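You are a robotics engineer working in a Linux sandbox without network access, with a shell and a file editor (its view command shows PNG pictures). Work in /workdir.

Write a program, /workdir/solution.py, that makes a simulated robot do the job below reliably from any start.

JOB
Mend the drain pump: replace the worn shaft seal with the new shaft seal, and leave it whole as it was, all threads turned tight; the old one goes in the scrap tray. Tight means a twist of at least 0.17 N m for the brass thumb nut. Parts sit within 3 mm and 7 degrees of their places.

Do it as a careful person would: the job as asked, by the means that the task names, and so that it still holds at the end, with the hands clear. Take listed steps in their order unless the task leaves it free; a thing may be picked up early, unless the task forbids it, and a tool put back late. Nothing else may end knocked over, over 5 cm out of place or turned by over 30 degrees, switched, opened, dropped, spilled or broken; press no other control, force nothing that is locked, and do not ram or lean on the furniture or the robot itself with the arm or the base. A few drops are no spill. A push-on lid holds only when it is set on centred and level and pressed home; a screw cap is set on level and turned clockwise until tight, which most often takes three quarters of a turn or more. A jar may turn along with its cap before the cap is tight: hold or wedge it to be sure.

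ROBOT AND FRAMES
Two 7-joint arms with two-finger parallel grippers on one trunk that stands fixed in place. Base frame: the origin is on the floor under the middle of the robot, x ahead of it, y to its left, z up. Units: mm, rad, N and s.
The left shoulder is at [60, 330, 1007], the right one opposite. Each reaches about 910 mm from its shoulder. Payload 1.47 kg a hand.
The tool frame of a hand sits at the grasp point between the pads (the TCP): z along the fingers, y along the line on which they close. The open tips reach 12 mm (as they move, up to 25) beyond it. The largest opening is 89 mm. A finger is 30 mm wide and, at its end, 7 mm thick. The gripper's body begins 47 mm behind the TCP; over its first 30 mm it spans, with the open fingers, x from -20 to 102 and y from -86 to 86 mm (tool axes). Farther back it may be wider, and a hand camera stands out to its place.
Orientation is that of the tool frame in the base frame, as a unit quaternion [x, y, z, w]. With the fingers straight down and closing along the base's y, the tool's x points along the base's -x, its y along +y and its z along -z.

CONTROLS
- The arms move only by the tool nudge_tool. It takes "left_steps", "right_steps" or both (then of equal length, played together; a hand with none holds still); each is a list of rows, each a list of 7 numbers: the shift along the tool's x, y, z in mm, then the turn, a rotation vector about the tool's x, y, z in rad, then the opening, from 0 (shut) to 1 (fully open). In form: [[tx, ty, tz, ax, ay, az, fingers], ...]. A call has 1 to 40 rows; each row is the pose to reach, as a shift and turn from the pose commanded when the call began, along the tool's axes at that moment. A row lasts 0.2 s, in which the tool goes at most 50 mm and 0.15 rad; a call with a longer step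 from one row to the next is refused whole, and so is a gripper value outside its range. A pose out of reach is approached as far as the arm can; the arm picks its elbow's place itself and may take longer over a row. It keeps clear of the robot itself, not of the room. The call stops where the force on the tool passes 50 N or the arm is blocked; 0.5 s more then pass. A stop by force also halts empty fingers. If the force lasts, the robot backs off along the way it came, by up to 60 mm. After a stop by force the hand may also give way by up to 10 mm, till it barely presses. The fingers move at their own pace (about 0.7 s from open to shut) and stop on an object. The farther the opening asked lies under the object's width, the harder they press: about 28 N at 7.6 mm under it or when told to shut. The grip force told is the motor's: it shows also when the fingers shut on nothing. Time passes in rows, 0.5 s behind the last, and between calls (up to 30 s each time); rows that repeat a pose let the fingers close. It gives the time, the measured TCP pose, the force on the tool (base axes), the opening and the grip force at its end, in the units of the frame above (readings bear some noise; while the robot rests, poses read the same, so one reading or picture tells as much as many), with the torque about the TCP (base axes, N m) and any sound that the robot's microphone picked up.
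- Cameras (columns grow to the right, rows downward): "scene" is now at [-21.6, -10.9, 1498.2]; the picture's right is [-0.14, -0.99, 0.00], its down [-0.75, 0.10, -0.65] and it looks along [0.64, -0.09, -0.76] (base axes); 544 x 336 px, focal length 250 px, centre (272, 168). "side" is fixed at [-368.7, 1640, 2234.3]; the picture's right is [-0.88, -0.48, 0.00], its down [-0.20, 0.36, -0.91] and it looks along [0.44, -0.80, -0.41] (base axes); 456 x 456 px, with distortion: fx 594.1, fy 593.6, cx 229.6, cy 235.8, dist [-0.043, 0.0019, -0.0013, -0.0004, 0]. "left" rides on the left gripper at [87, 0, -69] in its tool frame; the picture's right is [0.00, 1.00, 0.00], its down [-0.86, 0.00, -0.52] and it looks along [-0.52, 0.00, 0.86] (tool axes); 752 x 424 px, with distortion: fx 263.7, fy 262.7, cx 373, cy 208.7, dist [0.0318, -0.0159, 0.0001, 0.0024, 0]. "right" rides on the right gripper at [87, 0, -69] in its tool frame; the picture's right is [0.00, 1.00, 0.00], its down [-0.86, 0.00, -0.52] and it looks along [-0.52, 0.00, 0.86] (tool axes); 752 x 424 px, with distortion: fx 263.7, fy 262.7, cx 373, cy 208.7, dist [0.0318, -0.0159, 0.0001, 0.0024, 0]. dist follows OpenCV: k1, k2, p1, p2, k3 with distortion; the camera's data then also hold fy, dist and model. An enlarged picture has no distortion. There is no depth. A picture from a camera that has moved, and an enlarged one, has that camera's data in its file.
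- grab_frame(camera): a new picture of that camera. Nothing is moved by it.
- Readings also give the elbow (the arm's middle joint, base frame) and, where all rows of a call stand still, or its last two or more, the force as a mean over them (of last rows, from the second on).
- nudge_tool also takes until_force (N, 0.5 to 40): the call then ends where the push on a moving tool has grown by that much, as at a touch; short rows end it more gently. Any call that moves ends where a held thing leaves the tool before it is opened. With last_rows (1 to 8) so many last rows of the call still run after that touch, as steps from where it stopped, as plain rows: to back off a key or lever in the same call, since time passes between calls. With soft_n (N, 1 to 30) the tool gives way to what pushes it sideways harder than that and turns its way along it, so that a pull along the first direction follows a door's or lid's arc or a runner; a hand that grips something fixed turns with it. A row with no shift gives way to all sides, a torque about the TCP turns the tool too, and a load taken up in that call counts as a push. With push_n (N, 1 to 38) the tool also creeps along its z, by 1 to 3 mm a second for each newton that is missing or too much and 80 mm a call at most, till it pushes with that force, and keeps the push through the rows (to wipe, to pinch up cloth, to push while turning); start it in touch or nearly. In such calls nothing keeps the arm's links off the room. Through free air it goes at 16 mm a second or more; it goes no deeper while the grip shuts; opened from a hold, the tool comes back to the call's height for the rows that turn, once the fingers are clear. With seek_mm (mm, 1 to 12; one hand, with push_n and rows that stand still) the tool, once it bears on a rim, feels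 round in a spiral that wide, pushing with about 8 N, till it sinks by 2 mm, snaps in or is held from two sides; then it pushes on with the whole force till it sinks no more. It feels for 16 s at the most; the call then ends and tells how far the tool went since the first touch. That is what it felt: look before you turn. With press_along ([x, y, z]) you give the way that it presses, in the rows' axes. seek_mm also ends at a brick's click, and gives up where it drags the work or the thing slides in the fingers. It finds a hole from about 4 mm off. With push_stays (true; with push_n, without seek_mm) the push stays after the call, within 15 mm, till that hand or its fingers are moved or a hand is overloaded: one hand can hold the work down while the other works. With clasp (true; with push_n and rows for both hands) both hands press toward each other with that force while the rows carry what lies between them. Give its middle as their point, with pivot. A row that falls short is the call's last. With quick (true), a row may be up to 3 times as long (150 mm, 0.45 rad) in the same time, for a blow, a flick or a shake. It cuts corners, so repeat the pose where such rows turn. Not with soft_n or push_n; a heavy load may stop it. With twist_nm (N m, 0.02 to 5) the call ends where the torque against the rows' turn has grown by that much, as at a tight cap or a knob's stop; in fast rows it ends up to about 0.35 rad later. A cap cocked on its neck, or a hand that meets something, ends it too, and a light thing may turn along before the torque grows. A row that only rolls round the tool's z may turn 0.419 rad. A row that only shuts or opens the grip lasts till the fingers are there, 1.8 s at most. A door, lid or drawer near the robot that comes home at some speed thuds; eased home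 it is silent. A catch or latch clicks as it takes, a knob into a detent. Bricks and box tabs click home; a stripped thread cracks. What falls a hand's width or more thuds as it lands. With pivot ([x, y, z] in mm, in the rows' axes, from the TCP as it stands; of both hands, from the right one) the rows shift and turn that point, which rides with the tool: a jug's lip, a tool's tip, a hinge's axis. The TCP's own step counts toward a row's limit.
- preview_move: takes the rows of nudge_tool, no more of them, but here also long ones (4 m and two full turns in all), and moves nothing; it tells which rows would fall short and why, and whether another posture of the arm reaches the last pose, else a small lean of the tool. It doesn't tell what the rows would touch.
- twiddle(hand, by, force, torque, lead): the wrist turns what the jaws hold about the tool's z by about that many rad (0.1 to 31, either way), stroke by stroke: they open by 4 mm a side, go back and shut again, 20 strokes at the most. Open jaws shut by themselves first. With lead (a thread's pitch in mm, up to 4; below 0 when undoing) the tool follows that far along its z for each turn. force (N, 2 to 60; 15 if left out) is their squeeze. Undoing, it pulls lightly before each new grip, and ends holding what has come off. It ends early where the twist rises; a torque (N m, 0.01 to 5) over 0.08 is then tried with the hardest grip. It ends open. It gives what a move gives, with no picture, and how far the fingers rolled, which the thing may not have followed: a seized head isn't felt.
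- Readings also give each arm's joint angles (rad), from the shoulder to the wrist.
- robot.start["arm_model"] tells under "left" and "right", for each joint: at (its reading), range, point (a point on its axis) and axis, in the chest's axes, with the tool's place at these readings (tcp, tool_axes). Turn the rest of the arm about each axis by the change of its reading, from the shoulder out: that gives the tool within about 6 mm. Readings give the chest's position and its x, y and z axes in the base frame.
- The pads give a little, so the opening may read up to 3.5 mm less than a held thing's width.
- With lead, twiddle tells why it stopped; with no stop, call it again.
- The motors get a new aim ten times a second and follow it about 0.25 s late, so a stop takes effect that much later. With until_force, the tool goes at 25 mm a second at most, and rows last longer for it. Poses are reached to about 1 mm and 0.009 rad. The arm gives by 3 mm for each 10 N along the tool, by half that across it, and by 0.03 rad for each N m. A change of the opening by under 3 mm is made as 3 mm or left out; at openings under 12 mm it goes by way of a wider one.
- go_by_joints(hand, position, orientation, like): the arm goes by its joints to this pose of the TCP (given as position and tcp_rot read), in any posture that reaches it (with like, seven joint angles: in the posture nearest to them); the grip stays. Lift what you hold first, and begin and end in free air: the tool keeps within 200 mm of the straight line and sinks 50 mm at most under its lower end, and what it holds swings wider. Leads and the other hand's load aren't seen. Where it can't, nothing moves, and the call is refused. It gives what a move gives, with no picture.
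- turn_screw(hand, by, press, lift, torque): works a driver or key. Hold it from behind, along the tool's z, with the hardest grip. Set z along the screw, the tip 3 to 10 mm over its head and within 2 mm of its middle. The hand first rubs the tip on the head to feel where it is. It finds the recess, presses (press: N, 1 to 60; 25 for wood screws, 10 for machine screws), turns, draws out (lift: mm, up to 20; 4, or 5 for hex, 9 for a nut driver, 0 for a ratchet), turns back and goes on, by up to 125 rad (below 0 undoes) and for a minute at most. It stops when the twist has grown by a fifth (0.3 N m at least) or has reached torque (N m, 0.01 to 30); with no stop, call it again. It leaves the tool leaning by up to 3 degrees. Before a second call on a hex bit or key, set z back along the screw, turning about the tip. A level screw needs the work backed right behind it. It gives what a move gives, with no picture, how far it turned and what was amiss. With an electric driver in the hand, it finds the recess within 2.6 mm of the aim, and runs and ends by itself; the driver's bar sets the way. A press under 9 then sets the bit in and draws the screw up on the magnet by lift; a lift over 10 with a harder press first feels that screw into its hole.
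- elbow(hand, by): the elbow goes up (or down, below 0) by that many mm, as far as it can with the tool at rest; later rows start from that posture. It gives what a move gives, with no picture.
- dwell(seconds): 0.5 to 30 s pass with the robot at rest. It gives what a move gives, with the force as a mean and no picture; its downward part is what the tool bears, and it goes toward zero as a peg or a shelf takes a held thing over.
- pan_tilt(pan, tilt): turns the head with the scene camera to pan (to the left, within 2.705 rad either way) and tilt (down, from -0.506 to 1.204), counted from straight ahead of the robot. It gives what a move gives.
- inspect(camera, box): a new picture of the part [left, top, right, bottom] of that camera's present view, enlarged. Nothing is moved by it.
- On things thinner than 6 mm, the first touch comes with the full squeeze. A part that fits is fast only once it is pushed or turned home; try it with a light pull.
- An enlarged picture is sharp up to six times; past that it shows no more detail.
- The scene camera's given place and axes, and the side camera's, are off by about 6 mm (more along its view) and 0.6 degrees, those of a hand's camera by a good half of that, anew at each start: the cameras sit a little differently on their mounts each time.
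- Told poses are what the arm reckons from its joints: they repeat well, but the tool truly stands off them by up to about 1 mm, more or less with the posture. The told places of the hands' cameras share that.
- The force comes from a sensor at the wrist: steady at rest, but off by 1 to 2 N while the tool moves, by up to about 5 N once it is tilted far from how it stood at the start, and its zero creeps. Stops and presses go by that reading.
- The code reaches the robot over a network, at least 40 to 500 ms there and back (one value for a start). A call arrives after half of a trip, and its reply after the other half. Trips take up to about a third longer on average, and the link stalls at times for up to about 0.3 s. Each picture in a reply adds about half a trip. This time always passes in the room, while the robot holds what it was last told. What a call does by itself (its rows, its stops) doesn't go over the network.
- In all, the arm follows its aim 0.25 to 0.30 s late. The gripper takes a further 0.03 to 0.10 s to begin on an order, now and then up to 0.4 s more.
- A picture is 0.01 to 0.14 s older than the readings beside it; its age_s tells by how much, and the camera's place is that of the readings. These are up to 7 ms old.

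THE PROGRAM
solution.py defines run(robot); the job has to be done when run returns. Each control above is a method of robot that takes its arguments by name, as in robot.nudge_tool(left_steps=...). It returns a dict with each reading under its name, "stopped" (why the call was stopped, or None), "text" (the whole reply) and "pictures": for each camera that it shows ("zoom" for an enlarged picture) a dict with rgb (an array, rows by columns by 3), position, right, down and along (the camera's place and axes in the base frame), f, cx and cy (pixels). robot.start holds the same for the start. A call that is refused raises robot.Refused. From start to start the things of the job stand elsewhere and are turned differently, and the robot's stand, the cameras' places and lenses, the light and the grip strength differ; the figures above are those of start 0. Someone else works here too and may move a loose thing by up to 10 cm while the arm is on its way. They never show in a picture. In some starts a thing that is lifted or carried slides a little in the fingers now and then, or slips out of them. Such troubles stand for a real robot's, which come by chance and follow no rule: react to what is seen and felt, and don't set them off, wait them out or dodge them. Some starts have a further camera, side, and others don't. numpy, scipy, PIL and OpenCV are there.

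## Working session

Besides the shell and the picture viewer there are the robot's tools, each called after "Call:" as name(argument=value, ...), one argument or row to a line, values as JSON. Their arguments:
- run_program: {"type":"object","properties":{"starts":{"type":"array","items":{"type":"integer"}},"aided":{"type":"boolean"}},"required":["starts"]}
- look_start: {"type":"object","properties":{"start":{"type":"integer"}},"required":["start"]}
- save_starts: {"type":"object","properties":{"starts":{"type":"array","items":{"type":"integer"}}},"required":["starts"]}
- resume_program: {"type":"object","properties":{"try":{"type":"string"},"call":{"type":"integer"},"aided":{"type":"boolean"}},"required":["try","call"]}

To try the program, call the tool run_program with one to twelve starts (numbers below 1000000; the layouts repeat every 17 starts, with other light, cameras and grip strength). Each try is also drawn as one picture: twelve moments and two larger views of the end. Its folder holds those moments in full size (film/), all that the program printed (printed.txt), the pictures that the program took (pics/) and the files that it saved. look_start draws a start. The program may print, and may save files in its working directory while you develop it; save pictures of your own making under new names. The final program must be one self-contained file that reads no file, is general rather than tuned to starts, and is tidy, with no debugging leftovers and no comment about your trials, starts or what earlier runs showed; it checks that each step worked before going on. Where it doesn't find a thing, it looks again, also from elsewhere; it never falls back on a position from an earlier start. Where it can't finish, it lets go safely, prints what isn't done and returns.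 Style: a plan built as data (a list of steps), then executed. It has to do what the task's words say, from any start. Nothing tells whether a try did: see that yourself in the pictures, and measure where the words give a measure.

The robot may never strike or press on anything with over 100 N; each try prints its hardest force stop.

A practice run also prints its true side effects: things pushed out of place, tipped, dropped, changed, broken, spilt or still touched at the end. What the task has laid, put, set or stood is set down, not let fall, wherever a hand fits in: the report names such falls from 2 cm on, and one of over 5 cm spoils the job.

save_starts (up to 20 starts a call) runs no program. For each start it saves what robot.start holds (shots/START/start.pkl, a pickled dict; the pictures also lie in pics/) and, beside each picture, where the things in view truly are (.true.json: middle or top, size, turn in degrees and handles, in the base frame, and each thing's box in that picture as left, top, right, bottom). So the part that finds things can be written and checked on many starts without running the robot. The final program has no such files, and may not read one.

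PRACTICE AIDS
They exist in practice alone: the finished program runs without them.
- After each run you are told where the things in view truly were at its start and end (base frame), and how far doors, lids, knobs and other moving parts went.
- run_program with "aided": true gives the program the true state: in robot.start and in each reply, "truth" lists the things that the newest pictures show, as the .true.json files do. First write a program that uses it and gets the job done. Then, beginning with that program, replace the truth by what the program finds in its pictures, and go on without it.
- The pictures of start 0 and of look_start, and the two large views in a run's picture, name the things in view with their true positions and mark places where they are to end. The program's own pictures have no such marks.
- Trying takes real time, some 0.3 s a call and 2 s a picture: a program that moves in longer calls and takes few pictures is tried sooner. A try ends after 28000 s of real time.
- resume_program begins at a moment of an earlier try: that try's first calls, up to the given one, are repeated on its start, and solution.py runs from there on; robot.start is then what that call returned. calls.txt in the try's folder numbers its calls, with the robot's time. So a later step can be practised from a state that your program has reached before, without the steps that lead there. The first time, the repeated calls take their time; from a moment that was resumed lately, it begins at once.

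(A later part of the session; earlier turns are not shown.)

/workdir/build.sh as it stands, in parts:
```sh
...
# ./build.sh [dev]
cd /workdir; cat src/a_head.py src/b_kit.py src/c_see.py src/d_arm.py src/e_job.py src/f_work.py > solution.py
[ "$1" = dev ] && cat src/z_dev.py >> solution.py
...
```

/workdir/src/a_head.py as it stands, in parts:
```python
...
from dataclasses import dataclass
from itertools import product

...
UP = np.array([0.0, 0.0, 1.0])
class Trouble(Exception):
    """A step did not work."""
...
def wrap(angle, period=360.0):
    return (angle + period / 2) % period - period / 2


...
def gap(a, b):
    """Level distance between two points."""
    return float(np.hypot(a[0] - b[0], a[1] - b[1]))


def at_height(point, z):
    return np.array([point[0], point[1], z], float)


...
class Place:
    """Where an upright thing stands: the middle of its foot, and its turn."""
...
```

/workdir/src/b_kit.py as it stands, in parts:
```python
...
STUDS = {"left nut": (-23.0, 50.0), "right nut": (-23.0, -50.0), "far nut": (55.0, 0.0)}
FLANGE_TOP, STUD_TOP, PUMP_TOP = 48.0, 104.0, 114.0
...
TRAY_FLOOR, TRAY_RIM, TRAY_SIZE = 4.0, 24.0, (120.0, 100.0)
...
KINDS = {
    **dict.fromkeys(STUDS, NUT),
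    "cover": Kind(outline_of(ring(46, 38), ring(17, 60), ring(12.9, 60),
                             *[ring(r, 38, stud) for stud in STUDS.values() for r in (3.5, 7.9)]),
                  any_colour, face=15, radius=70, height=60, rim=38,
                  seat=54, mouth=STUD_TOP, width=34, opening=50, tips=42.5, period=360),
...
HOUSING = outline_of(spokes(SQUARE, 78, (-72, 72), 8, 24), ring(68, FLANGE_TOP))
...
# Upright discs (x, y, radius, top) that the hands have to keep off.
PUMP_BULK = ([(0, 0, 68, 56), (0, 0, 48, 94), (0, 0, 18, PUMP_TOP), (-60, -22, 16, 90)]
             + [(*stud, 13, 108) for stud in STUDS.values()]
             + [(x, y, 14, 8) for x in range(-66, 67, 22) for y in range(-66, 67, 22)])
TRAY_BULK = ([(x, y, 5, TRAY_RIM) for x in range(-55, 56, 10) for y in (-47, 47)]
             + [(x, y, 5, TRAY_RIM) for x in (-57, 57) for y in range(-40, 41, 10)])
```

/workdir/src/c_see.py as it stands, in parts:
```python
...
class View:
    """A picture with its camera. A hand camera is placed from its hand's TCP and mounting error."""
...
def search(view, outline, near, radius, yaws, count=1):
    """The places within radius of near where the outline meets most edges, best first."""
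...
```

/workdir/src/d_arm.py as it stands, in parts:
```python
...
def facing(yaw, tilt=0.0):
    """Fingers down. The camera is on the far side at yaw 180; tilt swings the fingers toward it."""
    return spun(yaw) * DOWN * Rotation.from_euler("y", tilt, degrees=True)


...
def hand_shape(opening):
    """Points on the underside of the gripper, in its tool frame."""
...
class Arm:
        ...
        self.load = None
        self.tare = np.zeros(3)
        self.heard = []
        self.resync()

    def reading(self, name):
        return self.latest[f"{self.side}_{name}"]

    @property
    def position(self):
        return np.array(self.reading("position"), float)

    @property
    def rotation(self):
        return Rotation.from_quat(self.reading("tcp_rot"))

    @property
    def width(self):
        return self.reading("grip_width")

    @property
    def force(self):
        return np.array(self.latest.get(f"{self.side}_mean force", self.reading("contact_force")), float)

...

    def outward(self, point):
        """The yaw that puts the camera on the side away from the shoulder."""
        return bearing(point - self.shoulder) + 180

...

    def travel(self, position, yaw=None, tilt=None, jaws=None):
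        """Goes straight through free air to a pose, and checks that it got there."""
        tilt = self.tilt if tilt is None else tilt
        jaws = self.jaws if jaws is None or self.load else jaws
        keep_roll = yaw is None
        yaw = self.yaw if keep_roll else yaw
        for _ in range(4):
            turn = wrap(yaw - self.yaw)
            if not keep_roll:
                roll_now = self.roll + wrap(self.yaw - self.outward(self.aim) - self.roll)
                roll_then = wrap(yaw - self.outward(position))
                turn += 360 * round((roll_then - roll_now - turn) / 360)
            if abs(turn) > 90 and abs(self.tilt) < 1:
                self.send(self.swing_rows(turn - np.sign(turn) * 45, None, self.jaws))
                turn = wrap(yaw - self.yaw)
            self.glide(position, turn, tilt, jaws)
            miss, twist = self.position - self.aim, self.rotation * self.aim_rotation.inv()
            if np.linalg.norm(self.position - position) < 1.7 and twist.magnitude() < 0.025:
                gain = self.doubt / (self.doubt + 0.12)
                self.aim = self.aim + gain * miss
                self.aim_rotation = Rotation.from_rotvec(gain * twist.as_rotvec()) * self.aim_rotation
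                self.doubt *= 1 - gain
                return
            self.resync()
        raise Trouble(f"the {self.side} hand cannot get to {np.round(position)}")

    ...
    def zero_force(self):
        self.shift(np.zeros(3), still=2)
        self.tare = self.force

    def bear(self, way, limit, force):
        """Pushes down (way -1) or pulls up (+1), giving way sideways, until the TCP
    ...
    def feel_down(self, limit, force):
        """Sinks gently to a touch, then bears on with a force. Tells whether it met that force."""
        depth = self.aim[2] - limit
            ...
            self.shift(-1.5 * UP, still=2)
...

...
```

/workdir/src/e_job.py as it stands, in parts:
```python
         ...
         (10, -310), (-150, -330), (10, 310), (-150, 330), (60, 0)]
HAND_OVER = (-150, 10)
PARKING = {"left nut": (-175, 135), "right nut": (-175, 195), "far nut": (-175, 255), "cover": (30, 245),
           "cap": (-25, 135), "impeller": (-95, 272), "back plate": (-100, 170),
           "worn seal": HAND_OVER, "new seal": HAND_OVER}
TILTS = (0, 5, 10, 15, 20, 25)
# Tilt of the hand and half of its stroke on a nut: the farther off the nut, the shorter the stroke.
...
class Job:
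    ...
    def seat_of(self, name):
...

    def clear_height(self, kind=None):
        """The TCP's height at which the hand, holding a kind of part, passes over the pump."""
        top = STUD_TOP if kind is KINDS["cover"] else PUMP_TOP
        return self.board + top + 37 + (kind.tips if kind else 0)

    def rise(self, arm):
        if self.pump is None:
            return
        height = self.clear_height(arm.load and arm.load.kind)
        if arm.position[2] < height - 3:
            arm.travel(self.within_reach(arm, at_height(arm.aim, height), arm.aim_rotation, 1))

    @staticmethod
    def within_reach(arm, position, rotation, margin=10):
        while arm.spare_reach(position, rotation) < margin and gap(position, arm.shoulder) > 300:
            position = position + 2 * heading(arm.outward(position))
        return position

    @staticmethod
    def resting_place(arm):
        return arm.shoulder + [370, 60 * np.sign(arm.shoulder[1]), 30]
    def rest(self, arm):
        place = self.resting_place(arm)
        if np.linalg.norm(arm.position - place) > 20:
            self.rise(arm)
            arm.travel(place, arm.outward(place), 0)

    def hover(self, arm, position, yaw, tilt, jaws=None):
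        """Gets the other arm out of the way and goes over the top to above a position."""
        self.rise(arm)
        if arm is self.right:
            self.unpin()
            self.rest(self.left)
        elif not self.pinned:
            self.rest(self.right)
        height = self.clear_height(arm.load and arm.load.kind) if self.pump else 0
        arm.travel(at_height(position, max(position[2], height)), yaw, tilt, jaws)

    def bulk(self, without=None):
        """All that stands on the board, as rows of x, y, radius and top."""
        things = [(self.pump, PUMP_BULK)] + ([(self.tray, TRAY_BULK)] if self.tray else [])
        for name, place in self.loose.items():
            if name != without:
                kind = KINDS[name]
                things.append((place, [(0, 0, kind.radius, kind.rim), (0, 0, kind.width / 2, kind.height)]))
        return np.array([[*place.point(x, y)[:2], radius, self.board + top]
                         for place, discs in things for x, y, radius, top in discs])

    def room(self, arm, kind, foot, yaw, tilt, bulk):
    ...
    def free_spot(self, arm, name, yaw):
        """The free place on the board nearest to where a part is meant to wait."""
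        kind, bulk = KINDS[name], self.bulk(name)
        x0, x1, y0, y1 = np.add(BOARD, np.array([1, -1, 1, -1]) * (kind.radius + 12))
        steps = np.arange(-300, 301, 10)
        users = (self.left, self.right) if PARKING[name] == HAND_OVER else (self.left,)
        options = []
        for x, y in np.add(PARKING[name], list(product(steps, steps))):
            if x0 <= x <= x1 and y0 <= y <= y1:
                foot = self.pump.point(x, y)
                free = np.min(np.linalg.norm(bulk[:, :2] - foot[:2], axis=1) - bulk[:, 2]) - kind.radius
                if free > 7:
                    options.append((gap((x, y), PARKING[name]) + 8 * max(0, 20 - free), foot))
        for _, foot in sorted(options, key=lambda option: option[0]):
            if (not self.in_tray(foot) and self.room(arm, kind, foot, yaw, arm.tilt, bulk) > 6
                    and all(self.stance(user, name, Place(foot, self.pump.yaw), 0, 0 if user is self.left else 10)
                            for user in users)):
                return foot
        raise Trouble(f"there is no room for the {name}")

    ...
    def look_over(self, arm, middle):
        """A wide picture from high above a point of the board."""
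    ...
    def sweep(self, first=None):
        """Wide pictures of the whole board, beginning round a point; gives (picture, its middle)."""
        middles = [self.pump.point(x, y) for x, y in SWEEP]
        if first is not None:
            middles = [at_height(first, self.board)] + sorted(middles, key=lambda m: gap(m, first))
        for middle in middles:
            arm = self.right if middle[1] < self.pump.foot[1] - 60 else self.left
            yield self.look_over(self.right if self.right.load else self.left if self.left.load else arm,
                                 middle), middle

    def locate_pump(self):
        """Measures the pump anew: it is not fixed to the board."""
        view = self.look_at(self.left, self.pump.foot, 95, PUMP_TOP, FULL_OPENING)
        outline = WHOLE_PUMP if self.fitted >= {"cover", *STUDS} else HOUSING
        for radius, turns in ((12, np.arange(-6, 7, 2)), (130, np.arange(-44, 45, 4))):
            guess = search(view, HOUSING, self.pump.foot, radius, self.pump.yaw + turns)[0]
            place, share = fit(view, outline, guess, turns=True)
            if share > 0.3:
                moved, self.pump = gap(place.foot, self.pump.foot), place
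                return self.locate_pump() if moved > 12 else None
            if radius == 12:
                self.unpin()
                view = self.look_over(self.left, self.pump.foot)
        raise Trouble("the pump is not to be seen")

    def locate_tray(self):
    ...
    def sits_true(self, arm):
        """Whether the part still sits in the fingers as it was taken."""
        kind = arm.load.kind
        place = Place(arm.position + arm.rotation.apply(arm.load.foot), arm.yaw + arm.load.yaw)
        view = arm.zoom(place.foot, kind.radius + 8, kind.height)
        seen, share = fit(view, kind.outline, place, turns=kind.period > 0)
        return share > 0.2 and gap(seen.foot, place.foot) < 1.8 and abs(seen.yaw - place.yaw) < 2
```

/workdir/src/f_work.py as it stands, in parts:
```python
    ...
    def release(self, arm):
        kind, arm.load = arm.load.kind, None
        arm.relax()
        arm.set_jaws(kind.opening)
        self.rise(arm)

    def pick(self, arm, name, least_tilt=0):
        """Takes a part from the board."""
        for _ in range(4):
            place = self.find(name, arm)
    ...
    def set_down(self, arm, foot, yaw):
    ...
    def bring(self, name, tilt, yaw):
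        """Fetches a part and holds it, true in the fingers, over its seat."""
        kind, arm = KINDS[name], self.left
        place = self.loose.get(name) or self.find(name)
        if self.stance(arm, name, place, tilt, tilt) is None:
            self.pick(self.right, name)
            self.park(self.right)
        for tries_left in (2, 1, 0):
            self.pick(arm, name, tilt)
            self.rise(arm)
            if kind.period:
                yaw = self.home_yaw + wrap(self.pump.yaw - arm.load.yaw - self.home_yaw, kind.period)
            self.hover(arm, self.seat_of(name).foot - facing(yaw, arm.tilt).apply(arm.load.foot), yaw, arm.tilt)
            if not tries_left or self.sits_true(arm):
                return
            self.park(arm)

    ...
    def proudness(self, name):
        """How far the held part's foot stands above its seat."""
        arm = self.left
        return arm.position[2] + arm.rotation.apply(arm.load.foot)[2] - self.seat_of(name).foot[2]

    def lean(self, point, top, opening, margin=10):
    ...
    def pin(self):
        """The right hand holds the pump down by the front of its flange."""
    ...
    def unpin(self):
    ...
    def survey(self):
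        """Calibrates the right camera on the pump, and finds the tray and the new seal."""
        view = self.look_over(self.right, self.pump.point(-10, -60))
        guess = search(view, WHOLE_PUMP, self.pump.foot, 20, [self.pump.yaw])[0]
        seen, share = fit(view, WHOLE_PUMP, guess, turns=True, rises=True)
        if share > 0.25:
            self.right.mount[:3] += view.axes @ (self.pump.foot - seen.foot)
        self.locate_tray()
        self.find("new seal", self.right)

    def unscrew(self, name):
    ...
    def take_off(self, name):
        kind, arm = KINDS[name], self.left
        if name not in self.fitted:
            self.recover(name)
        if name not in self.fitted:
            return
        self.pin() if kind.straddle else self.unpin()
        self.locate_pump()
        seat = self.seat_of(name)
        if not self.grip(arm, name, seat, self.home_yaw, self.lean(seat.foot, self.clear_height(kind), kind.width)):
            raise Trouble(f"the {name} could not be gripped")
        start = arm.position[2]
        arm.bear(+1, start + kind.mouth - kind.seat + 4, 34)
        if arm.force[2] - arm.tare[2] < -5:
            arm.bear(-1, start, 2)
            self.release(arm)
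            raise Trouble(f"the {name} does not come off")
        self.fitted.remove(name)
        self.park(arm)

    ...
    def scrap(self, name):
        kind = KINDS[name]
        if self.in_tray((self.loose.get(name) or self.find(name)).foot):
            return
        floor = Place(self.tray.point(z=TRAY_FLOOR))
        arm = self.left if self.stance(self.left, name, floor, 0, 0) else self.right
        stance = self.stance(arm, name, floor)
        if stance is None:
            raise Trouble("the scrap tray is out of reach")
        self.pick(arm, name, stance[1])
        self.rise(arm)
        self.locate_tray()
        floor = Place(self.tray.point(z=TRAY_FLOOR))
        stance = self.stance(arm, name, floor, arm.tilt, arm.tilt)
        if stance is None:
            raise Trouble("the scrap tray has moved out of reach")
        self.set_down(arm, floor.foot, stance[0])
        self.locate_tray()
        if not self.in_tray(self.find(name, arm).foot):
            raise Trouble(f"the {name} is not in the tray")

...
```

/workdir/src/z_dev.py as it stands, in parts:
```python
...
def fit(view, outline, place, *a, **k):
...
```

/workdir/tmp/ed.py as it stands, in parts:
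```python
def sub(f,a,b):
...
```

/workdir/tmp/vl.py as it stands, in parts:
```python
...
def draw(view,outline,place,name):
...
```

```bash
cd /workdir && for s in 2 7 8; do echo "== $s"; grep -n -B4 -A4 "slipped" runs/017_start$s/log.txt | cut -c1-330 | grep -v "^--$" | head -22; done; ls runs/017_start2 | head; grep -n "slip\|slid\|dropp\|floor" runs/017_start2/*.txt | grep -v log.txt | cut -c1-300 | head
```

```text
== 2
624-  744.9   #467 l 5 [-0.05  0.11 17.16  0.    0.    0.    0.47] {'until_force': '6'} p [495.2  -0.9 772.2] F [ 0.02 -0.03  0.18] Tz -0.01 w 42.0 ff 0.0 roll 74 
625-  746.4   #468 l 3 [0. 0. 0. 0. 0. 0. 0.]  p [495.2  -0.9 772.2] F [-0.1   0.    0.07] Tz -0.01 w 26.0 ff 28.1 roll 74 
626-  746.4 < grip left new seal Place([495.29  -1.15 740.1 ],0.00) 225.39 0 = True
627-  748.2   #469 l 5 [  -0.      0.   -126.05    0.     -0.     -0.      0.  ]  p [495.3  -1.  898.5] F [-0.18 -0.03 -0.22] Tz -0.01 w 0.0 ff 22.7 roll 78 stopped in row 5 (left hand): the held thing left the tool; the commanded p heard: thud
628:  748.2 TROUBLE Slipped('the new seal slipped out of the fingers') at [('put_on', 1146), ('bring', 894), ('rise', 645), ('travel', 524), ('glide', 545), ('send', 487)]
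629-  748.2 STEP make safe call 469
630-  748.2 > unpin 
631-  748.2 STEP put on new seal call 469
632-  748.2 > locate_pump 
== 7
660-  824.7   #488 l 5 [-0.05  0.11 19.07  0.    0.    0.    0.64] {'until_force': '6'} p [617.3 299.3 771.4] F [ 0.23 -0.18  0.15] Tz 0.01 w 57.6 ff 0.1 roll -8 
661-  826.2   #489 l 3 [0. 0. 0. 0. 0. 0. 0.]  p [617.4 299.3 771.6] F [0.22 0.06 0.2 ] Tz 0.01 w 41.9 ff 27.6 roll -9 
662-  826.2 < grip left back plate Place([617.01 299.2  739.4 ],0.00) 179.71 0 = True
663-  827.9   #490 l 5 [  -0.51    0.11 -127.37    0.     -0.     -0.      0.  ]  p [616.8 298.5 899.4] F [ 0.13 -0.18  0.25] Tz 0.01 w 0.0 ff 14.6 roll -4 stopped in row 5 (left hand): the held thing left the tool; the commanded p
664:  827.9 TROUBLE Slipped('the back plate slipped out of the fingers') at [('put_on', 1146), ('bring', 894), ('rise', 645), ('travel', 524), ('glide', 545), ('send', 487)]
665-  827.9 STEP make safe call 490
666-  827.9 > unpin 
667-  827.9 STEP put on back plate call 490
668-  827.9 > locate_pump 
== 8
214-  309.0   #156 l 16 [0.   0.   0.   0.   0.   5.7  0.14]  p [719.5 129.7 864.5] F [ 0.4  -0.83 -0.15] Tz -0.03 w 24.4 ff 28.7 roll -149 
215-  312.6   #157 l 15 [ 0.    0.    0.   -0.   -0.   -5.69  0.14]  p [719.6 129.7 865.2] F [ 0.2  -0.23  2.85] Tz 0.0 w 24.4 ff 27.8 roll 163 
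216-  313.8   #158 l 3 [ 0.   -0.   -5.    0.    0.    0.    0.14]  p [719.8 129.6 869.4] F [-0.04 -0.19 -0.48] Tz 0.0 w 24.4 ff 28.4 roll 163 
217-  315.1   #159 l 2 [  0.    -0.   -10.     0.     0.     0.     0.14]  p [719.4 129.1 879.8] F [ 0.1  -0.23 -0.05] Tz 0.0 w 12.3 ff 0.1 roll 163 stopped in row 2 (left hand): the held thing left the tool; the commanded p
218:  315.1 TROUBLE Slipped('the far nut slipped out of the fingers') at [('unscrew', 1088), ('shift', 495), ('send', 487)]
219-  315.1 STEP make safe call 159
220-  316.2   #160 l 3 [0.   0.   0.   0.   0.   0.   0.14]  p [719.4 129.1 879.6] F [ 0.18 -0.32  0.01] Tz -0.01 w 12.3 ff 0.0 roll 163 
221-  317.6   #161 l 3 [0.   0.   0.   0.   0.   0.   0.25]  p [719.4 129.1 879.6] F [ 0.18 -0.3   0.03] Tz -0.01 w 22.4 ff 0.1 roll 163 
222-  318.6   #162 l 2 [  0.     0.   -11.1    0.     0.    -0.     0.25]  p [719.4 129.4 891.1] F [ 0.1  -0.03 -0.05] Tz 0.0 w 22.4 ff 0.1 roll 164 
354-  449.1   #247 l 2 [ 0.01 -0.   -4.16 -0.    0.   -0.    0.  ]  p [664.8 129.9 923.4] F [-0.11  0.09 -1.15] Tz 0.0 w 33.9 ff 27.8 roll 4 
355-  449.1 < free_spot left cover 179.81 = [695.59 374.48 739.9 ]
356-  449.1 > set_down left [695.59 374.48 739.9 ] 179.81
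357-  450.5   #248 l 8 [  30.64 -245.13   -0.33    0.     -0.      0.      0.  ]  p [679.1 245.  923.7] F [-0.01 -0.01  0.05] Tz 0.0 w 0.0 ff 20.0 roll -7 stopped in row 4 (left hand): the held thing left the tool; the commanded p
358:  450.5 TROUBLE Slipped('the cover slipped out of the fingers') at [('take_off', 1110), ('park', 883), ('set_down', 866), ('hover', 672), ('travel', 524), ('glide', 545), ('send', 487)]
359-  450.5 STEP make safe call 248
360-  450.5 > unpin 
361-  450.5 STEP take off cover call 248
362-  450.5 > find cover
calls.txt
film
film.png
log.txt
pics
printed.txt
solution.py
runs/017_start2/printed.txt:1:put on new seal: the new seal slipped out of the fingers
```

```bash
cd /workdir && cat tmp/ed.py && cat tmp/mock.py && cat tmp/vl.py && cat tmp/xa.py | head -40
```

```text
def sub(f,a,b):
    f='/workdir/src/'+f
    s=open(f).read(); assert s.count(a)==1,(f,a,s.count(a)); open(f,'w').write(s.replace(a,b))
import sys,pickle,json,os,time
import numpy as np
from scipy.spatial.transform import Rotation as R
start=int(sys.argv[1]); os.makedirs(f'/workdir/tmp/mock/{start}',exist_ok=True); os.chdir(f'/workdir/tmp/mock/{start}')
G={}; exec(compile(open('/workdir/solution.py').read(),'/workdir/solution.py','exec'),G); globals().update({k:v for k,v in G.items() if not k.startswith('__') and k!='run'})
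S=pickle.load(open(f'/workdir/shots/{start}/start.pkl','rb'))
th={}
for c in ('scene','left','right','side'):
    p=f'/workdir/shots/{start}/pics/000_{c}.true.json'
    if os.path.exists(p):
        for t in json.load(open(p))['things']:
            if 'centre' in t: th.setdefault(t['name'],t)
if 'scrap tray' not in th: th['scrap tray']={'centre':[710,-265],'yaw':0}
P=Place(np.array([*th['back plate']['centre'][:2],740.]),0.)
T=Place(np.array([*th['scrap tray']['centre'][:2],740.]),th['scrap tray']['yaw'])
W={n:Place(P.point(*STUDS.get(n,(0,0)),k.seat),0.) for n,k in KINDS.items()}
W['new seal']=Place(np.array([*th['new shaft seal']['centre'][:2],740.]),0.)
for n in STUDS: W[n].thread=92.
SLIP=[int(a) for a in sys.argv[2:]]
class Refused(Exception): pass
class Rob:
    Refused=Refused
    def __init__(s):
        s.start=S; s.t=0; s.n=0; s.H={}; s.lifts=0
        for h in('left','right'):
            s.H[h]=dict(aim=np.array(S[h+'_position'],float),p=np.array(S[h+'_position'],float),r=R.from_quat(S[h+'_tcp_rot']),w=88.8,held=None,F=np.zeros(3),roll=0.,sh=np.add(S['chest position'],S['arm_model'][h]['point'][0]),tz=0)
    def yaw(s,H): return bearing(H['r'].apply([0,1,0]))-90
    def rep(s,stopped=None,text=''):
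        d=dict(stopped=stopped,text=text,time=s.t); d['chest position']=S['chest position']
        for h,H in s.H.items():
            d.update({h+'_position':H['p'].round(1).tolist(),h+'_tcp_rot':H['r'].as_quat().tolist(),h+'_contact_force':H['F'].tolist(),h+'_ft_torque':[0,0,H['tz']],h+'_grip_width':H['w'],h+'_finger_force':0,
                      h+'_joint angles':[0]*6+[np.radians(H['roll'])*(1 if h=='left' else -1)]})
        return d
    def go_by_joints(s,hand,position,orientation,like):
        H=s.H[hand]; H['aim']=np.array(position); H['p']=H['aim'].copy(); H['r']=R.from_quat(orientation); H['roll']=0; s.t+=5; return s.rep()
    def pic(s,h):
        H=s.H[h]; ax=H['r'].apply([[0,1,0],[-.856,0,-.517],[-.517,0,.856]])
        return {**S['pictures'][h],'position':H['p']+H['r'].apply([87,0,-69]),'right':ax[0],'down':ax[1],'along':ax[2]}
    def grab_frame(s,camera): s.t+=.5; return {**s.rep(),'pictures':{camera:s.pic(camera)}}
    def inspect(s,camera,box):
        assert 0<=box[0]<box[2]<=752 and 0<=box[1]<box[3]<=424,box
        s.t+=.5; return {'text':'','stopped':None,'pictures':{'zoom':s.pic(camera)}}
    def support(s,n,foot):
        if n in STUDS:
            for k,st in STUDS.items():
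                if gap(foot,P.point(*st))<3: return 740+getattr(W[n],'thread',97.7)
        elif gap(foot,P.foot)<3: return 740+KINDS[n].seat
        if gap(foot,T.foot)<45: return 744
        return 740
    def nudge_tool(s,left_steps=None,right_steps=None,until_force=None,twist_nm=None,quick=False):
        h='left' if left_steps else 'right'; rows=np.array(left_steps or right_steps); H=s.H[h]; s.n+=1
        assert 1<=len(rows)<=40,len(rows)
        if twist_nm is not None: assert .02<=twist_nm<=5
        prev=np.zeros(7); k=3 if quick else 1
        for r in rows:
            d=(R.from_rotvec(prev[3:6]).inv()*R.from_rotvec(r[3:6])).as_rotvec(); pure=np.abs(d[:2]).max()<1e-6 and np.linalg.norm(r[:3]-prev[:3])<1e-6
            assert np.linalg.norm(r[:3]-prev[:3])<=50*k and np.linalg.norm(d)<=max(.15*k,.419*pure)+1e-6 and 0<=r[6]<=1,(prev,r)
            prev=r
        a0,r0=H['aim'],H['r']; stopped=None; text=''
        for r in rows:
            s.t+=.2; y0=s.yaw(H); o0=bearing(H['aim']-H['sh'])
            H['aim']=a0+r0.apply(r[:3]); H['r']=r0*R.from_rotvec(r[3:6]); dy=wrap(s.yaw(H)-y0); H['roll']+=dy-wrap(bearing(H['aim']-H['sh'])-o0)
            if abs(H['roll'])>172: print('ROLL',h,H['roll'],'call',G['_T']['n'])
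            along=H['r'].apply(UP); wr=H['aim']-247*along-H['sh']
            if 648.8-np.hypot(wr@along,np.linalg.norm(np.cross(wr,along))-76)<-1: print('REACH',h,H['aim'],'call',G['_T']['n'])
            w=r[6]*88.8; H['p']=H['aim'].copy(); H['F']=np.zeros(3); n=H['held']
            if n and w>KINDS[n].width+1:
                sp=s.support(n,W[n].foot)
                if W[n].foot[2]-sp>3: print('DROP',n,W[n].foot[2]-sp)
                W[n].foot[2]=sp; H['held']=n=None
            if n:
                foot=H['p']+H['r'].apply(H['rel']); W[n].yaw+=dy
                if n in STUDS and any(gap(foot,P.point(*st))<3 for st in STUDS.values()) and W[n].foot[2]<740+98:
                    t0=getattr(W[n],'thread',97.7); t=t0+dy/360; H['tz']=0
                    if t<92: t=92; stopped='the torque grew' if twist_nm else None
                    W[n].thread=min(t,97.7)
                    if t<97.7:
                        e=740+t-foot[2]; H['p'][2]+=e; foot[2]+=e; H['F'][2]=1.4*e
                e=s.support(n,foot)-foot[2]
                if e>0:
                    H['p'][2]+=e; foot[2]+=e; H['F'][2]=1.4*e
                    if n=='cap' and e>9 and gap(foot,P.foot)<3: text='heard: snap'
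                if W[n].foot[2]<790<=foot[2] and gap(foot,P.foot)>100:
                    s.lifts+=1
                    if s.lifts in SLIP: print('SLIP',n); H['held']=None; foot[2]=740; foot[0]+=8; H['w']=w
                W[n].foot=foot
            else:
                tip=H['p']+H['r'].apply([0,0,tip_length(max(w,min(H['w'],56)))]); low=tip[2]-15*np.sqrt(max(0,1-along[2]**2))
                c=[m for m in W if gap(W[m].foot,tip)<8 and W[m].foot[2]+KINDS[m].height>low>W[m].foot[2] and w<KINDS[m].width<H['w'] and m!=s.H['left' if h=='right' else 'right']['held']]
                if c and not rows[:,:3].any() or c and c[0] in STUDS:
                    n=H['held']=max(c,key=lambda m:W[m].foot[2]+KINDS[m].height); H['rel']=H['r'].inv().apply(W[n].foot-H['p']); H['w']=KINDS[n].width-1
                else:
                    H['w']=w; tops=[740]+[W[m].foot[2]+KINDS[m].height for m in W if gap(W[m].foot,tip)<8 and w<KINDS[m].width]+[788]*(gap(tip,P.foot)<85 and h=='right')
                    e=max(tops)-low
                    if e>0: H['p'][2]+=e; H['F'][2]=1.4*e
            if until_force and H['F'][2]>until_force: stopped='push grew; row\'s line'; H['aim']=H['p'].copy(); H['F']*=0
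            if H['F'][2]>45: print('HIT',h,H['p'],G['_T']['n'])
            if stopped: break
        s.t+=.8
        return s.rep(stopped,text)
cp=lambda p:Place(p.foot.copy(),p.yaw)
G['spot_pump']=lambda v,m,h:(cp(P),.5)
G['calibrate']=lambda v,p:(np.zeros(6),cp(P),.5)
G['search']=lambda v,o,near,r,y,c=1:[cp(P)]
G['fit']=lambda v,o,p,turns=False,rises=False:(cp(p),.6)
G['spot_tray']=lambda v,n,r:(cp(T),1.) if gap(n,T.foot)<220 else (None,0.)
def sp(v,kind,near,radius,rises=False):
    out=[]
    for n,p in W.items():
        if KINDS[n] is kind and gap(p.foot,near.foot)<radius and p.foot[2]<750:
            u,w=v.pixels(p.foot)
            if 0<u<752 and 0<w<424: out.append((Place(at_height(p.foot,near.foot[2]),near.yaw+wrap(p.yaw-near.yaw,kind.period or 1)),.6))
            else: print('OUT OF VIEW',n,u,w)
    return out
G['spot_parts']=sp
r=Rob(); t0=time.time(); G['run'](r)
print(start,'sim %.0f s'%r.t,'nudges',r.n,'calls',G['_T']['n'],'cpu %.0f'%(time.time()-t0),'off:',{n:(p.foot-P.point(*STUDS.get(n,(0,0)),KINDS[n].seat)).round(0).tolist() for n,p in W.items() if n!='worn seal' and np.linalg.norm(p.foot-P.point(*STUDS.get(n,(0,0)),KINDS[n].seat))>1.5},'worn-tray',(W['worn seal'].foot-T.foot).round(0))
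import sys,pickle,time,glob,os
for f in ('a_head','b_kit','c_see'): exec(open(f'/workdir/src/{f}.py').read())
np.set_printoptions(precision=2,suppress=True,linewidth=200)
def draw(view,outline,place,name):
    im=np.clip(view.rgb,0,255).astype(np.uint8)[...,::-1].copy()
    im=cv2.resize(im,None,fx=2,fy=2,interpolation=cv2.INTER_CUBIC)
    p,n=posed(outline,place,view); u,v=view.pixels(p)
    for a,b in zip(u,v): cv2.circle(im,(int(round(2*a-.5)),int(round(2*b-.5))),1,(0,255,0),-1)
    cv2.imwrite(name,im)


def _yaw(job,name):
    t=job.robot.grab_frame(camera='left')['truth']; s=job.seat_of(name).foot
    n=min((a for a in t if 'nut' in a['name']),key=lambda a:gap(a['centre'],s)); c=[a for a in t if 'cover' in a['name']]
    return 'yaw %d z %d covertilt %s'%(n['yaw'],n['centre'][2],c and c[0]['tilt'])
def profile(job,name,d,total,lift=0):
    arm=job.left
    job.regrip_nut(name,0,-d*total/2,lift); arm.set_jaws(0); _log('PROF',name,d,'start',_yaw(job,name),'T',arm.reading('ft_torque')[2])
    for k in range(int(total/20)):
        T=[]
        for i in range(4):
            arm.send(arm.swing_rows(5*d,None,0)); T.append(arm.reading('ft_torque')[2])
        _log('PROF   ',T,_yaw(job,name),'Fz %.1f'%(arm.force-arm.tare)[2])
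def leave(job):
    job.left.set_jaws(NUT.opening); job.rise(job.left)
def run(robot):
    job=Job(robot); arm=job.left
    for s in PLAN[:3]: carry_out(job,s)
    for name in STUDS:
        job.grip_nut(name); profile(job,name,+1,160)
        if name!='far nut':
            job.regrip_nut(name,0,-100,0); job.swing(name,200,arm.jaws); _log('PROF loose',_yaw(job,name)); leave(job)
    profile(job,'far nut',-1,180); leave(job)
    for name in ('right nut','left nut'):
        job.grip_nut(name); job.regrip_nut(name,0,100,0); job.swing(name,-200,arm.jaws); profile(job,name,-1,200); leave(job)
    for name in ('far nut','right nut'):
        job.grip_nut(name); profile(job,name,-1,40); profile(job,name,+1,120); leave(job)
```

```bash
cd /workdir && ls runs/017_start8/pics | head -60 | tr '\n' ' '; ls shots/0 shots/0/pics; cat shots/0/pics/*left.true.json | head -c 2500
```

```text
000_left.json 000_left.png 000_right.json 000_right.png 000_scene.json 000_scene.png 000_side.json 000_side.png 007_left.json 007_left.png 010_left.json 010_left.png 011_zoom.json 011_zoom.png 014_left.json 014_left.png 015_zoom.json 015_zoom.png 018_left.json 018_left.png 019_zoom.json 019_zoom.png 032_right.json 032_right.png 034_right.json 034_right.png 036_right.json 036_right.png 038_right.json 038_right.png 039_zoom.json 039_zoom.png 043_left.json 043_left.png 044_zoom.json 044_zoom.png 100_left.json 100_left.png 101_zoom.json 101_zoom.png 103_left.json 103_left.png 156_left.json 156_left.png 157_zoom.json 157_zoom.png 199_left.json 199_left.png 201_left.json 201_left.png 205_right.json 205_right.png 208_left.json 208_left.png 210_left.json 210_left.png 213_right.json 213_right.png 217_left.json 217_left.png shots/0:
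pics
start.pkl

shots/0/pics:
000_left.json
000_left.png
000_left.true.json
000_right.json
000_right.png
000_right.true.json
000_scene.json
000_scene.png
000_scene.true.json
000_side.json
000_side.png
000_side.true.json
{"time_s": 0.0, "things": [{"name": "new shaft seal", "centre": [709.0, -82.0, 748.0], "size": [26.0, 26.0, 16.0], "yaw": -113.0, "tilt": 0, "foot_top_z": [740.0, 756.0], "box": [227, 258, 239, 269]}, {"name": "back plate", "centre": [665.0, 30.0, 798.0], "size": [92.0, 92.0, 20.0], "yaw": -90.0, "tilt": 0, "foot_top_z": [788.0, 808.0], "box": [261, 243, 298, 255]}, {"name": "pump cover", "centre": [661.0, 30.0, 824.0], "size": [116.0, 135.0, 60.0], "yaw": -90.0, "tilt": 0, "foot_top_z": [794.0, 854.0], "box": [235, 236, 307, 301]}, {"name": "brass thumb nut", "centre": [720.0, 30.0, 840.0], "size": [25.0, 25.0, 16.0], "yaw": -90.0, "tilt": 0, "foot_top_z": [832.0, 848.0], "box": [269, 298, 283, 312]}, {"name": "brass thumb nut", "centre": [642.0, 80.0, 840.0], "size": [25.0, 25.0, 16.0], "yaw": -90.0, "tilt": 0, "foot_top_z": [832.0, 848.0], "box": [287, 266, 304, 281]}, {"name": "brass thumb nut", "centre": [642.0, -20.0, 840.0], "size": [25.0, 25.0, 16.0], "yaw": -90.0, "tilt": 0, "foot_top_z": [832.0, 848.0], "box": [226, 266, 241, 281]}, {"name": "scrap tray", "top": [519.0, -139.0, 744.0], "size": [108.0, 88.0], "yaw": -40.0}, {"name": "scrap tray", "centre": [519.0, -139.0, 752.0], "size": [120.0, 100.0, 24.0], "yaw": -40.0, "tilt": 0, "foot_top_z": [740.0, 764.0], "box": [125, 138, 214, 223]}, {"name": "pump kit board", "centre": [620.0, 30.0, 735.0], "size": [660.0, 340.0, 10.0], "yaw": -90.0, "tilt": 0, "foot_top_z": [730.0, 740.0], "box": [61, 140, 466, 288]}, {"name": "pump motor", "centre": [665.0, 30.0, 792.0], "size": [156.0, 156.0, 104.0],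 "yaw": -90.0, "tilt": 0, "foot_top_z": [740.0, 844.0], "box": [236, 214, 327, 284]}]}
```

```bash
cd /workdir && cp -r src src_v1 && cat > tmp/p30.py <<'EOF'
from ed import sub
sub('b_kit.py','''PUMP_BULK = ([(0, 0, 68, 56), (0, 0, 48, 94), (0, 0, 18, PUMP_TOP), (-60, -22, 16, 90)]
             + [(*stud, 13, 108) for stud in STUDS.values()]
''','''PUMP_BULK = ([(0, 0, 68, FLANGE_TOP), (0, 0, 7, 98), (-60, -22, 16, 90)]
             + [(*stud, 6, STUD_TOP) for stud in STUDS.values()]
''')
sub('d_arm.py','''    def travel(self, position, yaw=None, tilt=None, jaws=None):
        """Goes straight through free air to a pose, and checks that it got there."""
        tilt = self.tilt if tilt is None else tilt
        jaws = self.jaws if jaws is None or self.load else jaws
        keep_roll = yaw is None
        yaw = self.yaw if keep_roll else yaw
        for _ in range(4):
            turn = wrap(yaw - self.yaw)
            if not keep_roll:
                roll_now = self.roll + wrap(self.yaw - self.outward(self.aim) - self.roll)
                roll_then = wrap(yaw - self.outward(position))
                turn += 360 * round((roll_then - roll_now - turn) / 360)
            if abs(turn) > 90 and abs(self.tilt) < 1:
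''','''    def turn_to(self, yaw, position):
        """The turn that gives a yaw at a position and keeps the wrist within its range."""
        turn = wrap(yaw - self.yaw)
        roll_now = self.roll + wrap(self.yaw - self.outward(self.aim) - self.roll)
        roll_then = wrap(yaw - self.outward(position))
        return turn + 360 * round((roll_then - roll_now - turn) / 360)

    def travel(self, position, yaw=None, tilt=None, jaws=None):
        """Goes straight through free air to a pose, and checks that it got there."""
        tilt = self.tilt if tilt is None else tilt
        jaws = self.jaws if jaws is None or self.load else jaws
        keep_roll = yaw is None
        yaw = self.yaw if keep_roll else yaw
        for _ in range(4):
            turn = wrap(yaw - self.yaw) if keep_roll else self.turn_to(yaw, position)
            if abs(turn) > 90 and abs(self.tilt) < 1 and not self.load:
''')
sub('d_arm.py','''    def outward(self, point):''','''    @property
    def carried(self):
        """Where the held part is."""
        return Place(self.position + self.rotation.apply(self.load.foot), self.yaw + self.load.yaw)

    def outward(self, point):''')
sub('e_job.py','''HAND_OVER = (-150, 10)
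PARKING = {"left nut": (-175, 135), "right nut": (-175, 195), "far nut": (-175, 255), "cover": (30, 245),
           "cap": (-25, 135), "impeller": (-95, 272), "back plate": (-100, 170),
           "worn seal": HAND_OVER, "new seal": HAND_OVER}
''','''PARKING = {"left nut": (-175, 135), "right nut": (-175, 195), "far nut": (-175, 255), "cover": (30, 255),
           "cap": (-80, 270), "impeller": (-110, 205), "back plate": (-40, 140)}
HAND_OVER_X = -135
CLEARANCE = 10.0
''')
sub('e_job.py','''    def clear_height(self, kind=None):
        """The TCP's height at which the hand, holding a kind of part, passes over the pump."""
        top = STUD_TOP if kind is KINDS["cover"] else PUMP_TOP
        return self.board + top + 37 + (kind.tips if kind else 0)

    def rise(self, arm):
        if self.pump is None:
            return
        height = self.clear_height(arm.load and arm.load.kind)
        if arm.position[2] < height - 3:
            arm.travel(self.within_reach(arm, at_height(arm.aim, height), arm.aim_rotation, 1))
''','''    def clear_height(self, kind=None):
        """The TCP's height at which the hand, holding a kind of part, passes over the pump."""
        top = STUD_TOP if kind is KINDS["cover"] else PUMP_TOP
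        return self.board + top + 37 + (kind.tips if kind else 0)

    def rise(self, arm):
        if self.pump is None:
            return
        height = self.clear_height(arm.load and arm.load.kind)
        if arm.position[2] < height - 3:
            arm.travel(self.within_reach(arm, at_height(arm.aim, height), arm.aim_rotation, 1))

    def make_way(self, arm):
        """Gets the other arm out of the way, unless it is holding the pump."""
        if arm is self.right:
            self.unpin()
            self.rest(self.left)
        elif not self.pinned:
            self.rest(self.right)
''')
sub('e_job.py','''        """Gets the other arm out of the way and goes over the top to above a position."""
        self.rise(arm)
        if arm is self.right:
            self.unpin()
            self.rest(self.left)
        elif not self.pinned:
            self.rest(self.right)
        height = self.clear_height(arm.load and arm.load.kind) if self.pump else 0
        arm.travel(at_height(position, max(position[2], height)), yaw, tilt, jaws)

    def bulk(self, without=None):
        """All that stands on the board, as rows of x, y, radius and top."""
        things = [(self.pump, PUMP_BULK)] + ([(self.tray, TRAY_BULK)] if self.tray else [])
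        for name, place in self.loose.items():
            if name != without:
                kind = KINDS[name]
                things.append((place, [(0, 0, kind.radius, kind.rim), (0, 0, kind.width / 2, kind.height)]))
        return np.array([[*place.point(x, y)[:2], radius, self.board + top]
                         for place, discs in things for x, y, radius, top in discs])
''','''        """Takes an empty hand over the top of everything to above a position."""
        self.rise(arm)
        self.make_way(arm)
        height = self.clear_height() if self.pump else 0
        arm.travel(at_height(position, max(position[2], height)), yaw, tilt, jaws)

    def bulk(self, without=None):
        """All that stands on the board, as rows of x, y, radius and top."""
        things = [(self.pump, PUMP_BULK)] + ([(self.tray, TRAY_BULK)] if self.tray else [])
        for name, place in {**{name: self.seat_of(name) for name in self.fitted}, **self.loose}.items():
            if name != without:
                kind = KINDS[name]
                things.append((place, [(0, 0, kind.radius, kind.rim), (0, 0, kind.width / 2, kind.height)]))
        return np.array([[*place.point(x, y)[:2], radius, place.foot[2] + top]
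                         for place, discs in things for x, y, radius, top in discs])

    def headroom(self, arm, foot, yaw, bulk):
        """The lowest height of its foot at which the held part, and the hand, pass over a point."""
        kind = arm.load.kind
        hand = facing(yaw, arm.tilt).apply(hand_shape(kind.width) - arm.load.foot)
        points = np.vstack([np.zeros(3), hand])[:, None]
        margins = np.array([kind.radius + 6] + [12] * len(hand))[:, None]
        over = np.linalg.norm(foot[:2] + points[..., :2] - bulk[:, :2], axis=2) < bulk[:, 2] + margins
        return CLEARANCE + np.max((bulk[:, 3] - points[..., 2])[over], initial=self.board)

    def carry(self, arm, foot, yaw):
        """Takes the held part straight to above a point, no higher than it has to be on each stretch."""
        start, turn, bulk = arm.carried.foot, arm.turn_to(yaw, foot), self.bulk()
        shares = np.linspace(0, 1, int(max(gap(start, foot), abs(turn)) / 5) + 2)
        way = [(start + s * (foot - start), arm.yaw + s * turn) for s in shares]
        needs = np.array([self.headroom(arm, *pose, bulk) for pose in way])
        needs = np.minimum(np.maximum.accumulate(needs), np.maximum.accumulate(needs[::-1])[::-1])
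        heights = np.maximum(needs[:-1], needs[1:])
        high = heights > self.board + 45
        heights = np.where(high, heights.max(), heights[~high].max(initial=0))
        first = 0
        for height, stretch in groupby(heights):
            last = first + len(list(stretch))
            for point, point_yaw in (way[first], way[last]):
                arm.travel(at_height(point, height) - facing(point_yaw, arm.tilt).apply(arm.load.foot), point_yaw)
            first = last
''')
sub('e_job.py','''        users = (self.left, self.right) if PARKING[name] == HAND_OVER else (self.left,)
        options = []
        for x, y in np.add(PARKING[name], list(product(steps, steps))):''','''        users = (self.left,) if name in PARKING else (self.left, self.right)
        wanted = PARKING.get(name, (HAND_OVER_X, -self.pump.foot[1]))
        options = []
        for x, y in np.add(wanted, list(product(steps, steps))):''')
sub('e_job.py','''gap((x, y), PARKING[name]) + 8''','''gap((x, y), wanted) + 8''')
sub('e_job.py','''            yield self.look_over(self.right if self.right.load else self.left if self.left.load else arm,
                                 middle), middle
''','''            yield self.look_over(arm, middle), middle
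''')
sub('e_job.py','''        kind = arm.load.kind
        place = Place(arm.position + arm.rotation.apply(arm.load.foot), arm.yaw + arm.load.yaw)
        view =''','''        kind, place = arm.load.kind, arm.carried
        view =''')
sub('a_head.py','from itertools import product','from itertools import groupby, product')
sub('f_work.py','''        load = arm.load
        target = foot - facing(yaw, arm.tilt).apply(load.foot)
        self.hover(arm, target, yaw, arm.tilt)
        self.last_held[load.name] = foot
        arm.travel(target + 16 * UP)
        arm.zero_force()
        if not arm.feel_down(target[2] - 12, 2.5) or arm.position[2] > target[2] + 13:
''','''        load = arm.load
        target = foot - facing(yaw, arm.tilt).apply(load.foot)
        self.carry(arm, foot, yaw)
        if arm.aim[2] > target[2] + 20:
            arm.travel(target + 14 * UP)
        arm.zero_force()
        if not arm.feel_down(target[2] - 12, 2.5) or arm.position[2] > target[2] + 8:
''')
sub('f_work.py','''        load = arm.load
        self.rise(arm)
        if self.pinned and PARKING[load.name] == HAND_OVER:
            self.hover(arm, self.pump.point(*PARKING["cap"]), self.home_yaw, arm.tilt)
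            self.unpin()
        yaw = self.home_yaw if arm is self.left else arm.outward(self.pump.point(*PARKING[load.name]))
        self.set_down(arm, self.free_spot(arm, load.name, yaw), yaw)
''','''        name = arm.load.name
        if name not in PARKING:
            self.unpin()
        yaw = self.home_yaw if arm is self.left else arm.outward(self.pump.point(HAND_OVER_X))
        self.set_down(arm, self.free_spot(arm, name, yaw), yaw)
''')
sub('f_work.py','''            self.rise(arm)
            if kind.period:
                yaw = self.home_yaw + wrap(self.pump.yaw - arm.load.yaw - self.home_yaw, kind.period)
            self.hover(arm, self.seat_of(name).foot - facing(yaw, arm.tilt).apply(arm.load.foot), yaw, arm.tilt)
''','''            if kind.period:
                yaw = self.home_yaw + wrap(self.pump.yaw - arm.load.yaw - self.home_yaw, kind.period)
            self.carry(arm, self.seat_of(name).foot, yaw)
''')
sub('f_work.py','''        arm = self.left
        return arm.position[2] + arm.rotation.apply(arm.load.foot)[2] - self.seat_of(name).foot[2]
''','''        return self.left.carried.foot[2] - self.seat_of(name).foot[2]
''')
sub('f_work.py','''        self.pin() if kind.straddle else self.unpin()
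        self.locate_pump()
        seat = self.seat_of(name)
''','''        self.locate_pump()
        if kind.straddle and not self.pinned:
            self.pin()
            self.locate_pump()
        seat = self.seat_of(name)
''')
sub('f_work.py','''        arm.bear(+1, start + kind.mouth - kind.seat + 4, 34)
        if arm.force[2] - arm.tare[2] < -5:
''','''        if arm.bear(+1, start + kind.mouth - kind.seat + 4, 34 if self.pinned else 12):
''')
sub('f_work.py','''        floor = Place(self.tray.point(z=TRAY_FLOOR))
        arm = self.left if''','''        self.locate_tray()
        floor = Place(self.tray.point(z=TRAY_FLOOR))
        arm = self.left if''')
sub('f_work.py','''        self.rise(arm)
        self.locate_tray()
        floor = Place(self.tray.point(z=TRAY_FLOOR))
        stance = self.stance(arm, name, floor, arm.tilt, arm.tilt)
        if stance is None:
            raise Trouble("the scrap tray has moved out of reach")
        self.set_down(arm, floor.foot, stance[0])
''','''        self.set_down(arm, floor.foot, (self.stance(arm, name, floor, arm.tilt, arm.tilt) or stance)[0])
''')
EOF
cd tmp && python3 p30.py && cd .. && grep -n "fitted.remove\|def take_up" -A1 src/f_work.py && ./build.sh dev && for s in 0 2 3 6 7 9 13 14; do python3 tmp/mock.py $s 2>&1 | tail -4 & done; wait
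```

```text
20:    def take_up(self, arm, name, place):
21-        foot = arm.rotation.inv().apply(place.foot - arm.position) * [1, 0, 1]
--
263:        self.fitted.remove(name)
264-        arm.shift(10 * UP)
--
286:        self.fitted.remove(name)
287-        self.park(arm)
1378 solution.py
The pump is mended.
7 sim 1351 s nudges 748 calls 842 cpu 4 off: {} worn-tray [-0.  0.  4.]
The pump is mended.
9 sim 1397 s nudges 772 calls 866 cpu 7 off: {} worn-tray [-0. -0.  4.]
The pump is mended.
0 sim 1383 s nudges 744 calls 840 cpu 8 off: {} worn-tray [-0. -0.  4.]
The pump is mended.
13 sim 1385 s nudges 765 calls 861 cpu 8 off: {} worn-tray [ 0. -0.  4.]
The pump is mended.
3 sim 1266 s nudges 664 calls 758 cpu 9 off: {} worn-tray [0. 0. 4.]
The pump is mended.
2 sim 1463 s nudges 823 calls 919 cpu 9 off: {} worn-tray [0. 0. 4.]
The pump is mended.
6 sim 1296 s nudges 680 calls 777 cpu 9 off: {} worn-tray [ 0. -0.  4.]
The pump is mended.
14 sim 1270 s nudges 664 calls 759 cpu 9 off: {} worn-tray [-0.  0.  4.]
```

```bash
cd /workdir && cat > tmp/p31.py <<'EOF'
from ed import sub
sub('f_work.py','''        self.locate_pump()
        if kind.straddle and not self.pinned:
''','''        if not kind.straddle:
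            self.unpin()
        self.locate_pump()
        if kind.straddle and not self.pinned:
''')
EOF
cd tmp && python3 p31.py && cd .. && cat >> tmp/vl.py <<'EOF'
import re,json
from PIL import Image
def arr(s): return np.array(s.split(),float)
def load_views(run):
    """yields (kind 'zoom'/'left'/'right', line index, View, step) and gives all lines"""
    L=open(f'/workdir/runs/{run}/log.txt').read().splitlines()
    files=sorted(f for f in glob.glob(f'/workdir/runs/{run}/pics/*.png') if not os.path.basename(f).startswith('000_'))
    files.sort(key=lambda f:int(os.path.basename(f).split('_')[0]))
    out=[];k=0;step=''
    for i,l in enumerate(L):
        if ' STEP ' in l: step=l.split('STEP ')[1]
        m=re.search(r'#\d+ (grab_frame|inspect) (\w+) tcp \[(.*?)\] mount \[(.*?)\]',l)
        if m:
            out.append((m[1],i,files[k],arr(m[3]),arr(m[4]),step)); k+=1
    assert k==len(files),(k,len(files))
    return L,out
def mkview(f,tcp,mount):
    j=json.load(open(f[:-4]+'.json')); rgb=np.array(Image.open(f).convert('RGB'))
    if 'zoom' in f: rgb=cv2.GaussianBlur(rgb,(0,0),0.7)
    return View({**j,'rgb':rgb},tcp,mount)
EOF
cat > tmp/lp.py <<'EOF'
exec(open('/workdir/tmp/vl.py').read())
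from multiprocessing import Pool
def one(s):
    L,V=load_views(f'017_start{s}'); res=[]
    for kind,i,f,tcp,mount,step in V:
        m=kind=='inspect' and re.search(r'fit locate_pump from Place\(\[(.*?)\],(.*?)\).*share (.*)',L[i+1])
        if m and not any(w in step for w in ('nut','finish')):
            v=mkview(f,tcp,mount); P=Place(arr(m[1]),float(m[2]))
            a=fit(v,HOUSING,P,True); parts=[fit(v,o,a[0],True)[1] for o in (HOUSING[:96],HOUSING[96:])]
            fl=[]
            for d in ((25,0),(0,-25),(-40,30),(60,60)):
                g=search(v,HOUSING,P.foot+[*d,0],12,P.yaw+np.arange(-6,7,2))[0]; fl.append(fit(v,HOUSING,g,True)[1])
            res.append((step.split(' call')[0],round(a[1],2),np.round(parts,2),round(max(fl),2),os.path.basename(f)))
            if s in(1,5): draw(v,HOUSING,a[0],f'/workdir/tmp/lp_{s}_{len(res)}.png')
    return res
with Pool(8) as p:
    for s,r in zip(range(12),p.map(one,range(12))):
        print(s,' | '.join(f'{a[4:9].strip()}{a[-5:]} {b} {c} f{d}' for a,b,c,d,e in r[:9:2]))
EOF
python3 tmp/lp.py; nproc
```

```text
0 offcover 0.28 [0.47 0.15] f0.16 | offf cap 0.23 [0.4 0.1] f0.22 | offplate 0.28 [0.48 0.17] f0.2 | on ne seal 0.25 [0.4 0.2] f0.16 | on imeller 0.26 [0.47 0.14] f0.2
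1 offcover 0.34 [0.55 0.17] f0.21 | offeller 0.34 [0.56 0.17] f0.24 | off seal 0.33 [0.46 0.23] f0.21 | on baplate 0.35 [0.53 0.26] f0.2 | on can cap 0.36 [0.5  0.16] f0.22
2 offcover 0.34 [0.48 0.17] f0.2 | offeller 0.33 [0.5  0.27] f0.19 | off seal 0.35 [0.55 0.19] f0.2 | on ne seal 0.28 [0.51 0.25] f0.19 | on ne seal 0.38 [0.59 0.26] f0.2
3 offcover 0.34 [0.48 0.19] f0.2 | offeller 0.36 [0.57 0.29] f0.2 | off seal 0.4 [0.61 0.22] f0.25 | on baplate 0.39 [0.59 0.21] f0.24 | on can cap 0.4 [0.49 0.23] f0.27
4 offcover 0.39 [0.54 0.28] f0.31 | offeller 0.4 [0.58 0.27] f0.29 | off seal 0.38 [0.65 0.2 ] f0.31 | on baplate 0.39 [0.53 0.18] f0.3 | on can cap 0.42 [0.6  0.28] f0.3
5 offcover 0.41 [0.52 0.2 ] f0.31 | offeller 0.43 [0.69 0.23] f0.33 | offplate 0.42 [0.66 0.31] f0.32 | on ne seal 0.44 [0.64 0.26] f0.29 | on imeller 0.43 [0.63 0.21] f0.28
6 offcover 0.38 [0.63 0.17] f0.26 | offeller 0.4 [0.64 0.19] f0.3 | off seal 0.35 [0.47 0.11] f0.21 | on baplate 0.4 [0.58 0.16] f0.24 | on can cap 0.35 [0.64 0.24] f0.27
7 offcover 0.35 [0.51 0.27] f0.29 | offeller 0.34 [0.59 0.24] f0.21 | off seal 0.37 [0.65 0.3 ] f0.21 | on baplate 0.27 [0.54 0.26] f0.24 | on imeller 0.38 [0.57 0.29] f0.23
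8 offcover 0.32 [0.45 0.2 ] f0.23 | offcover 0.27 [0.49 0.14] f0.18
9 offcover 0.39 [0.53 0.21] f0.25 | offeller 0.38 [0.64 0.24] f0.27 | off seal 0.4 [0.6  0.15] f0.26
10 offcover 0.34 [0.52 0.26] f0.26 | offeller 0.35 [0.55 0.13] f0.22 | off seal 0.29 [0.49 0.26] f0.25 | on baplate 0.4 [0.6  0.18] f0.3 | on can cap 0.41 [0.55 0.22] f0.28
11 offcover 0.34 [0.52 0.28] f0.24 | offeller 0.4 [0.66 0.17] f0.33 | off seal 0.39 [0.57 0.26] f0.25 | on baplate 0.38 [0.69 0.24] f0.22 | on can cap 0.43 [0.62 0.35] f0.31
2
```

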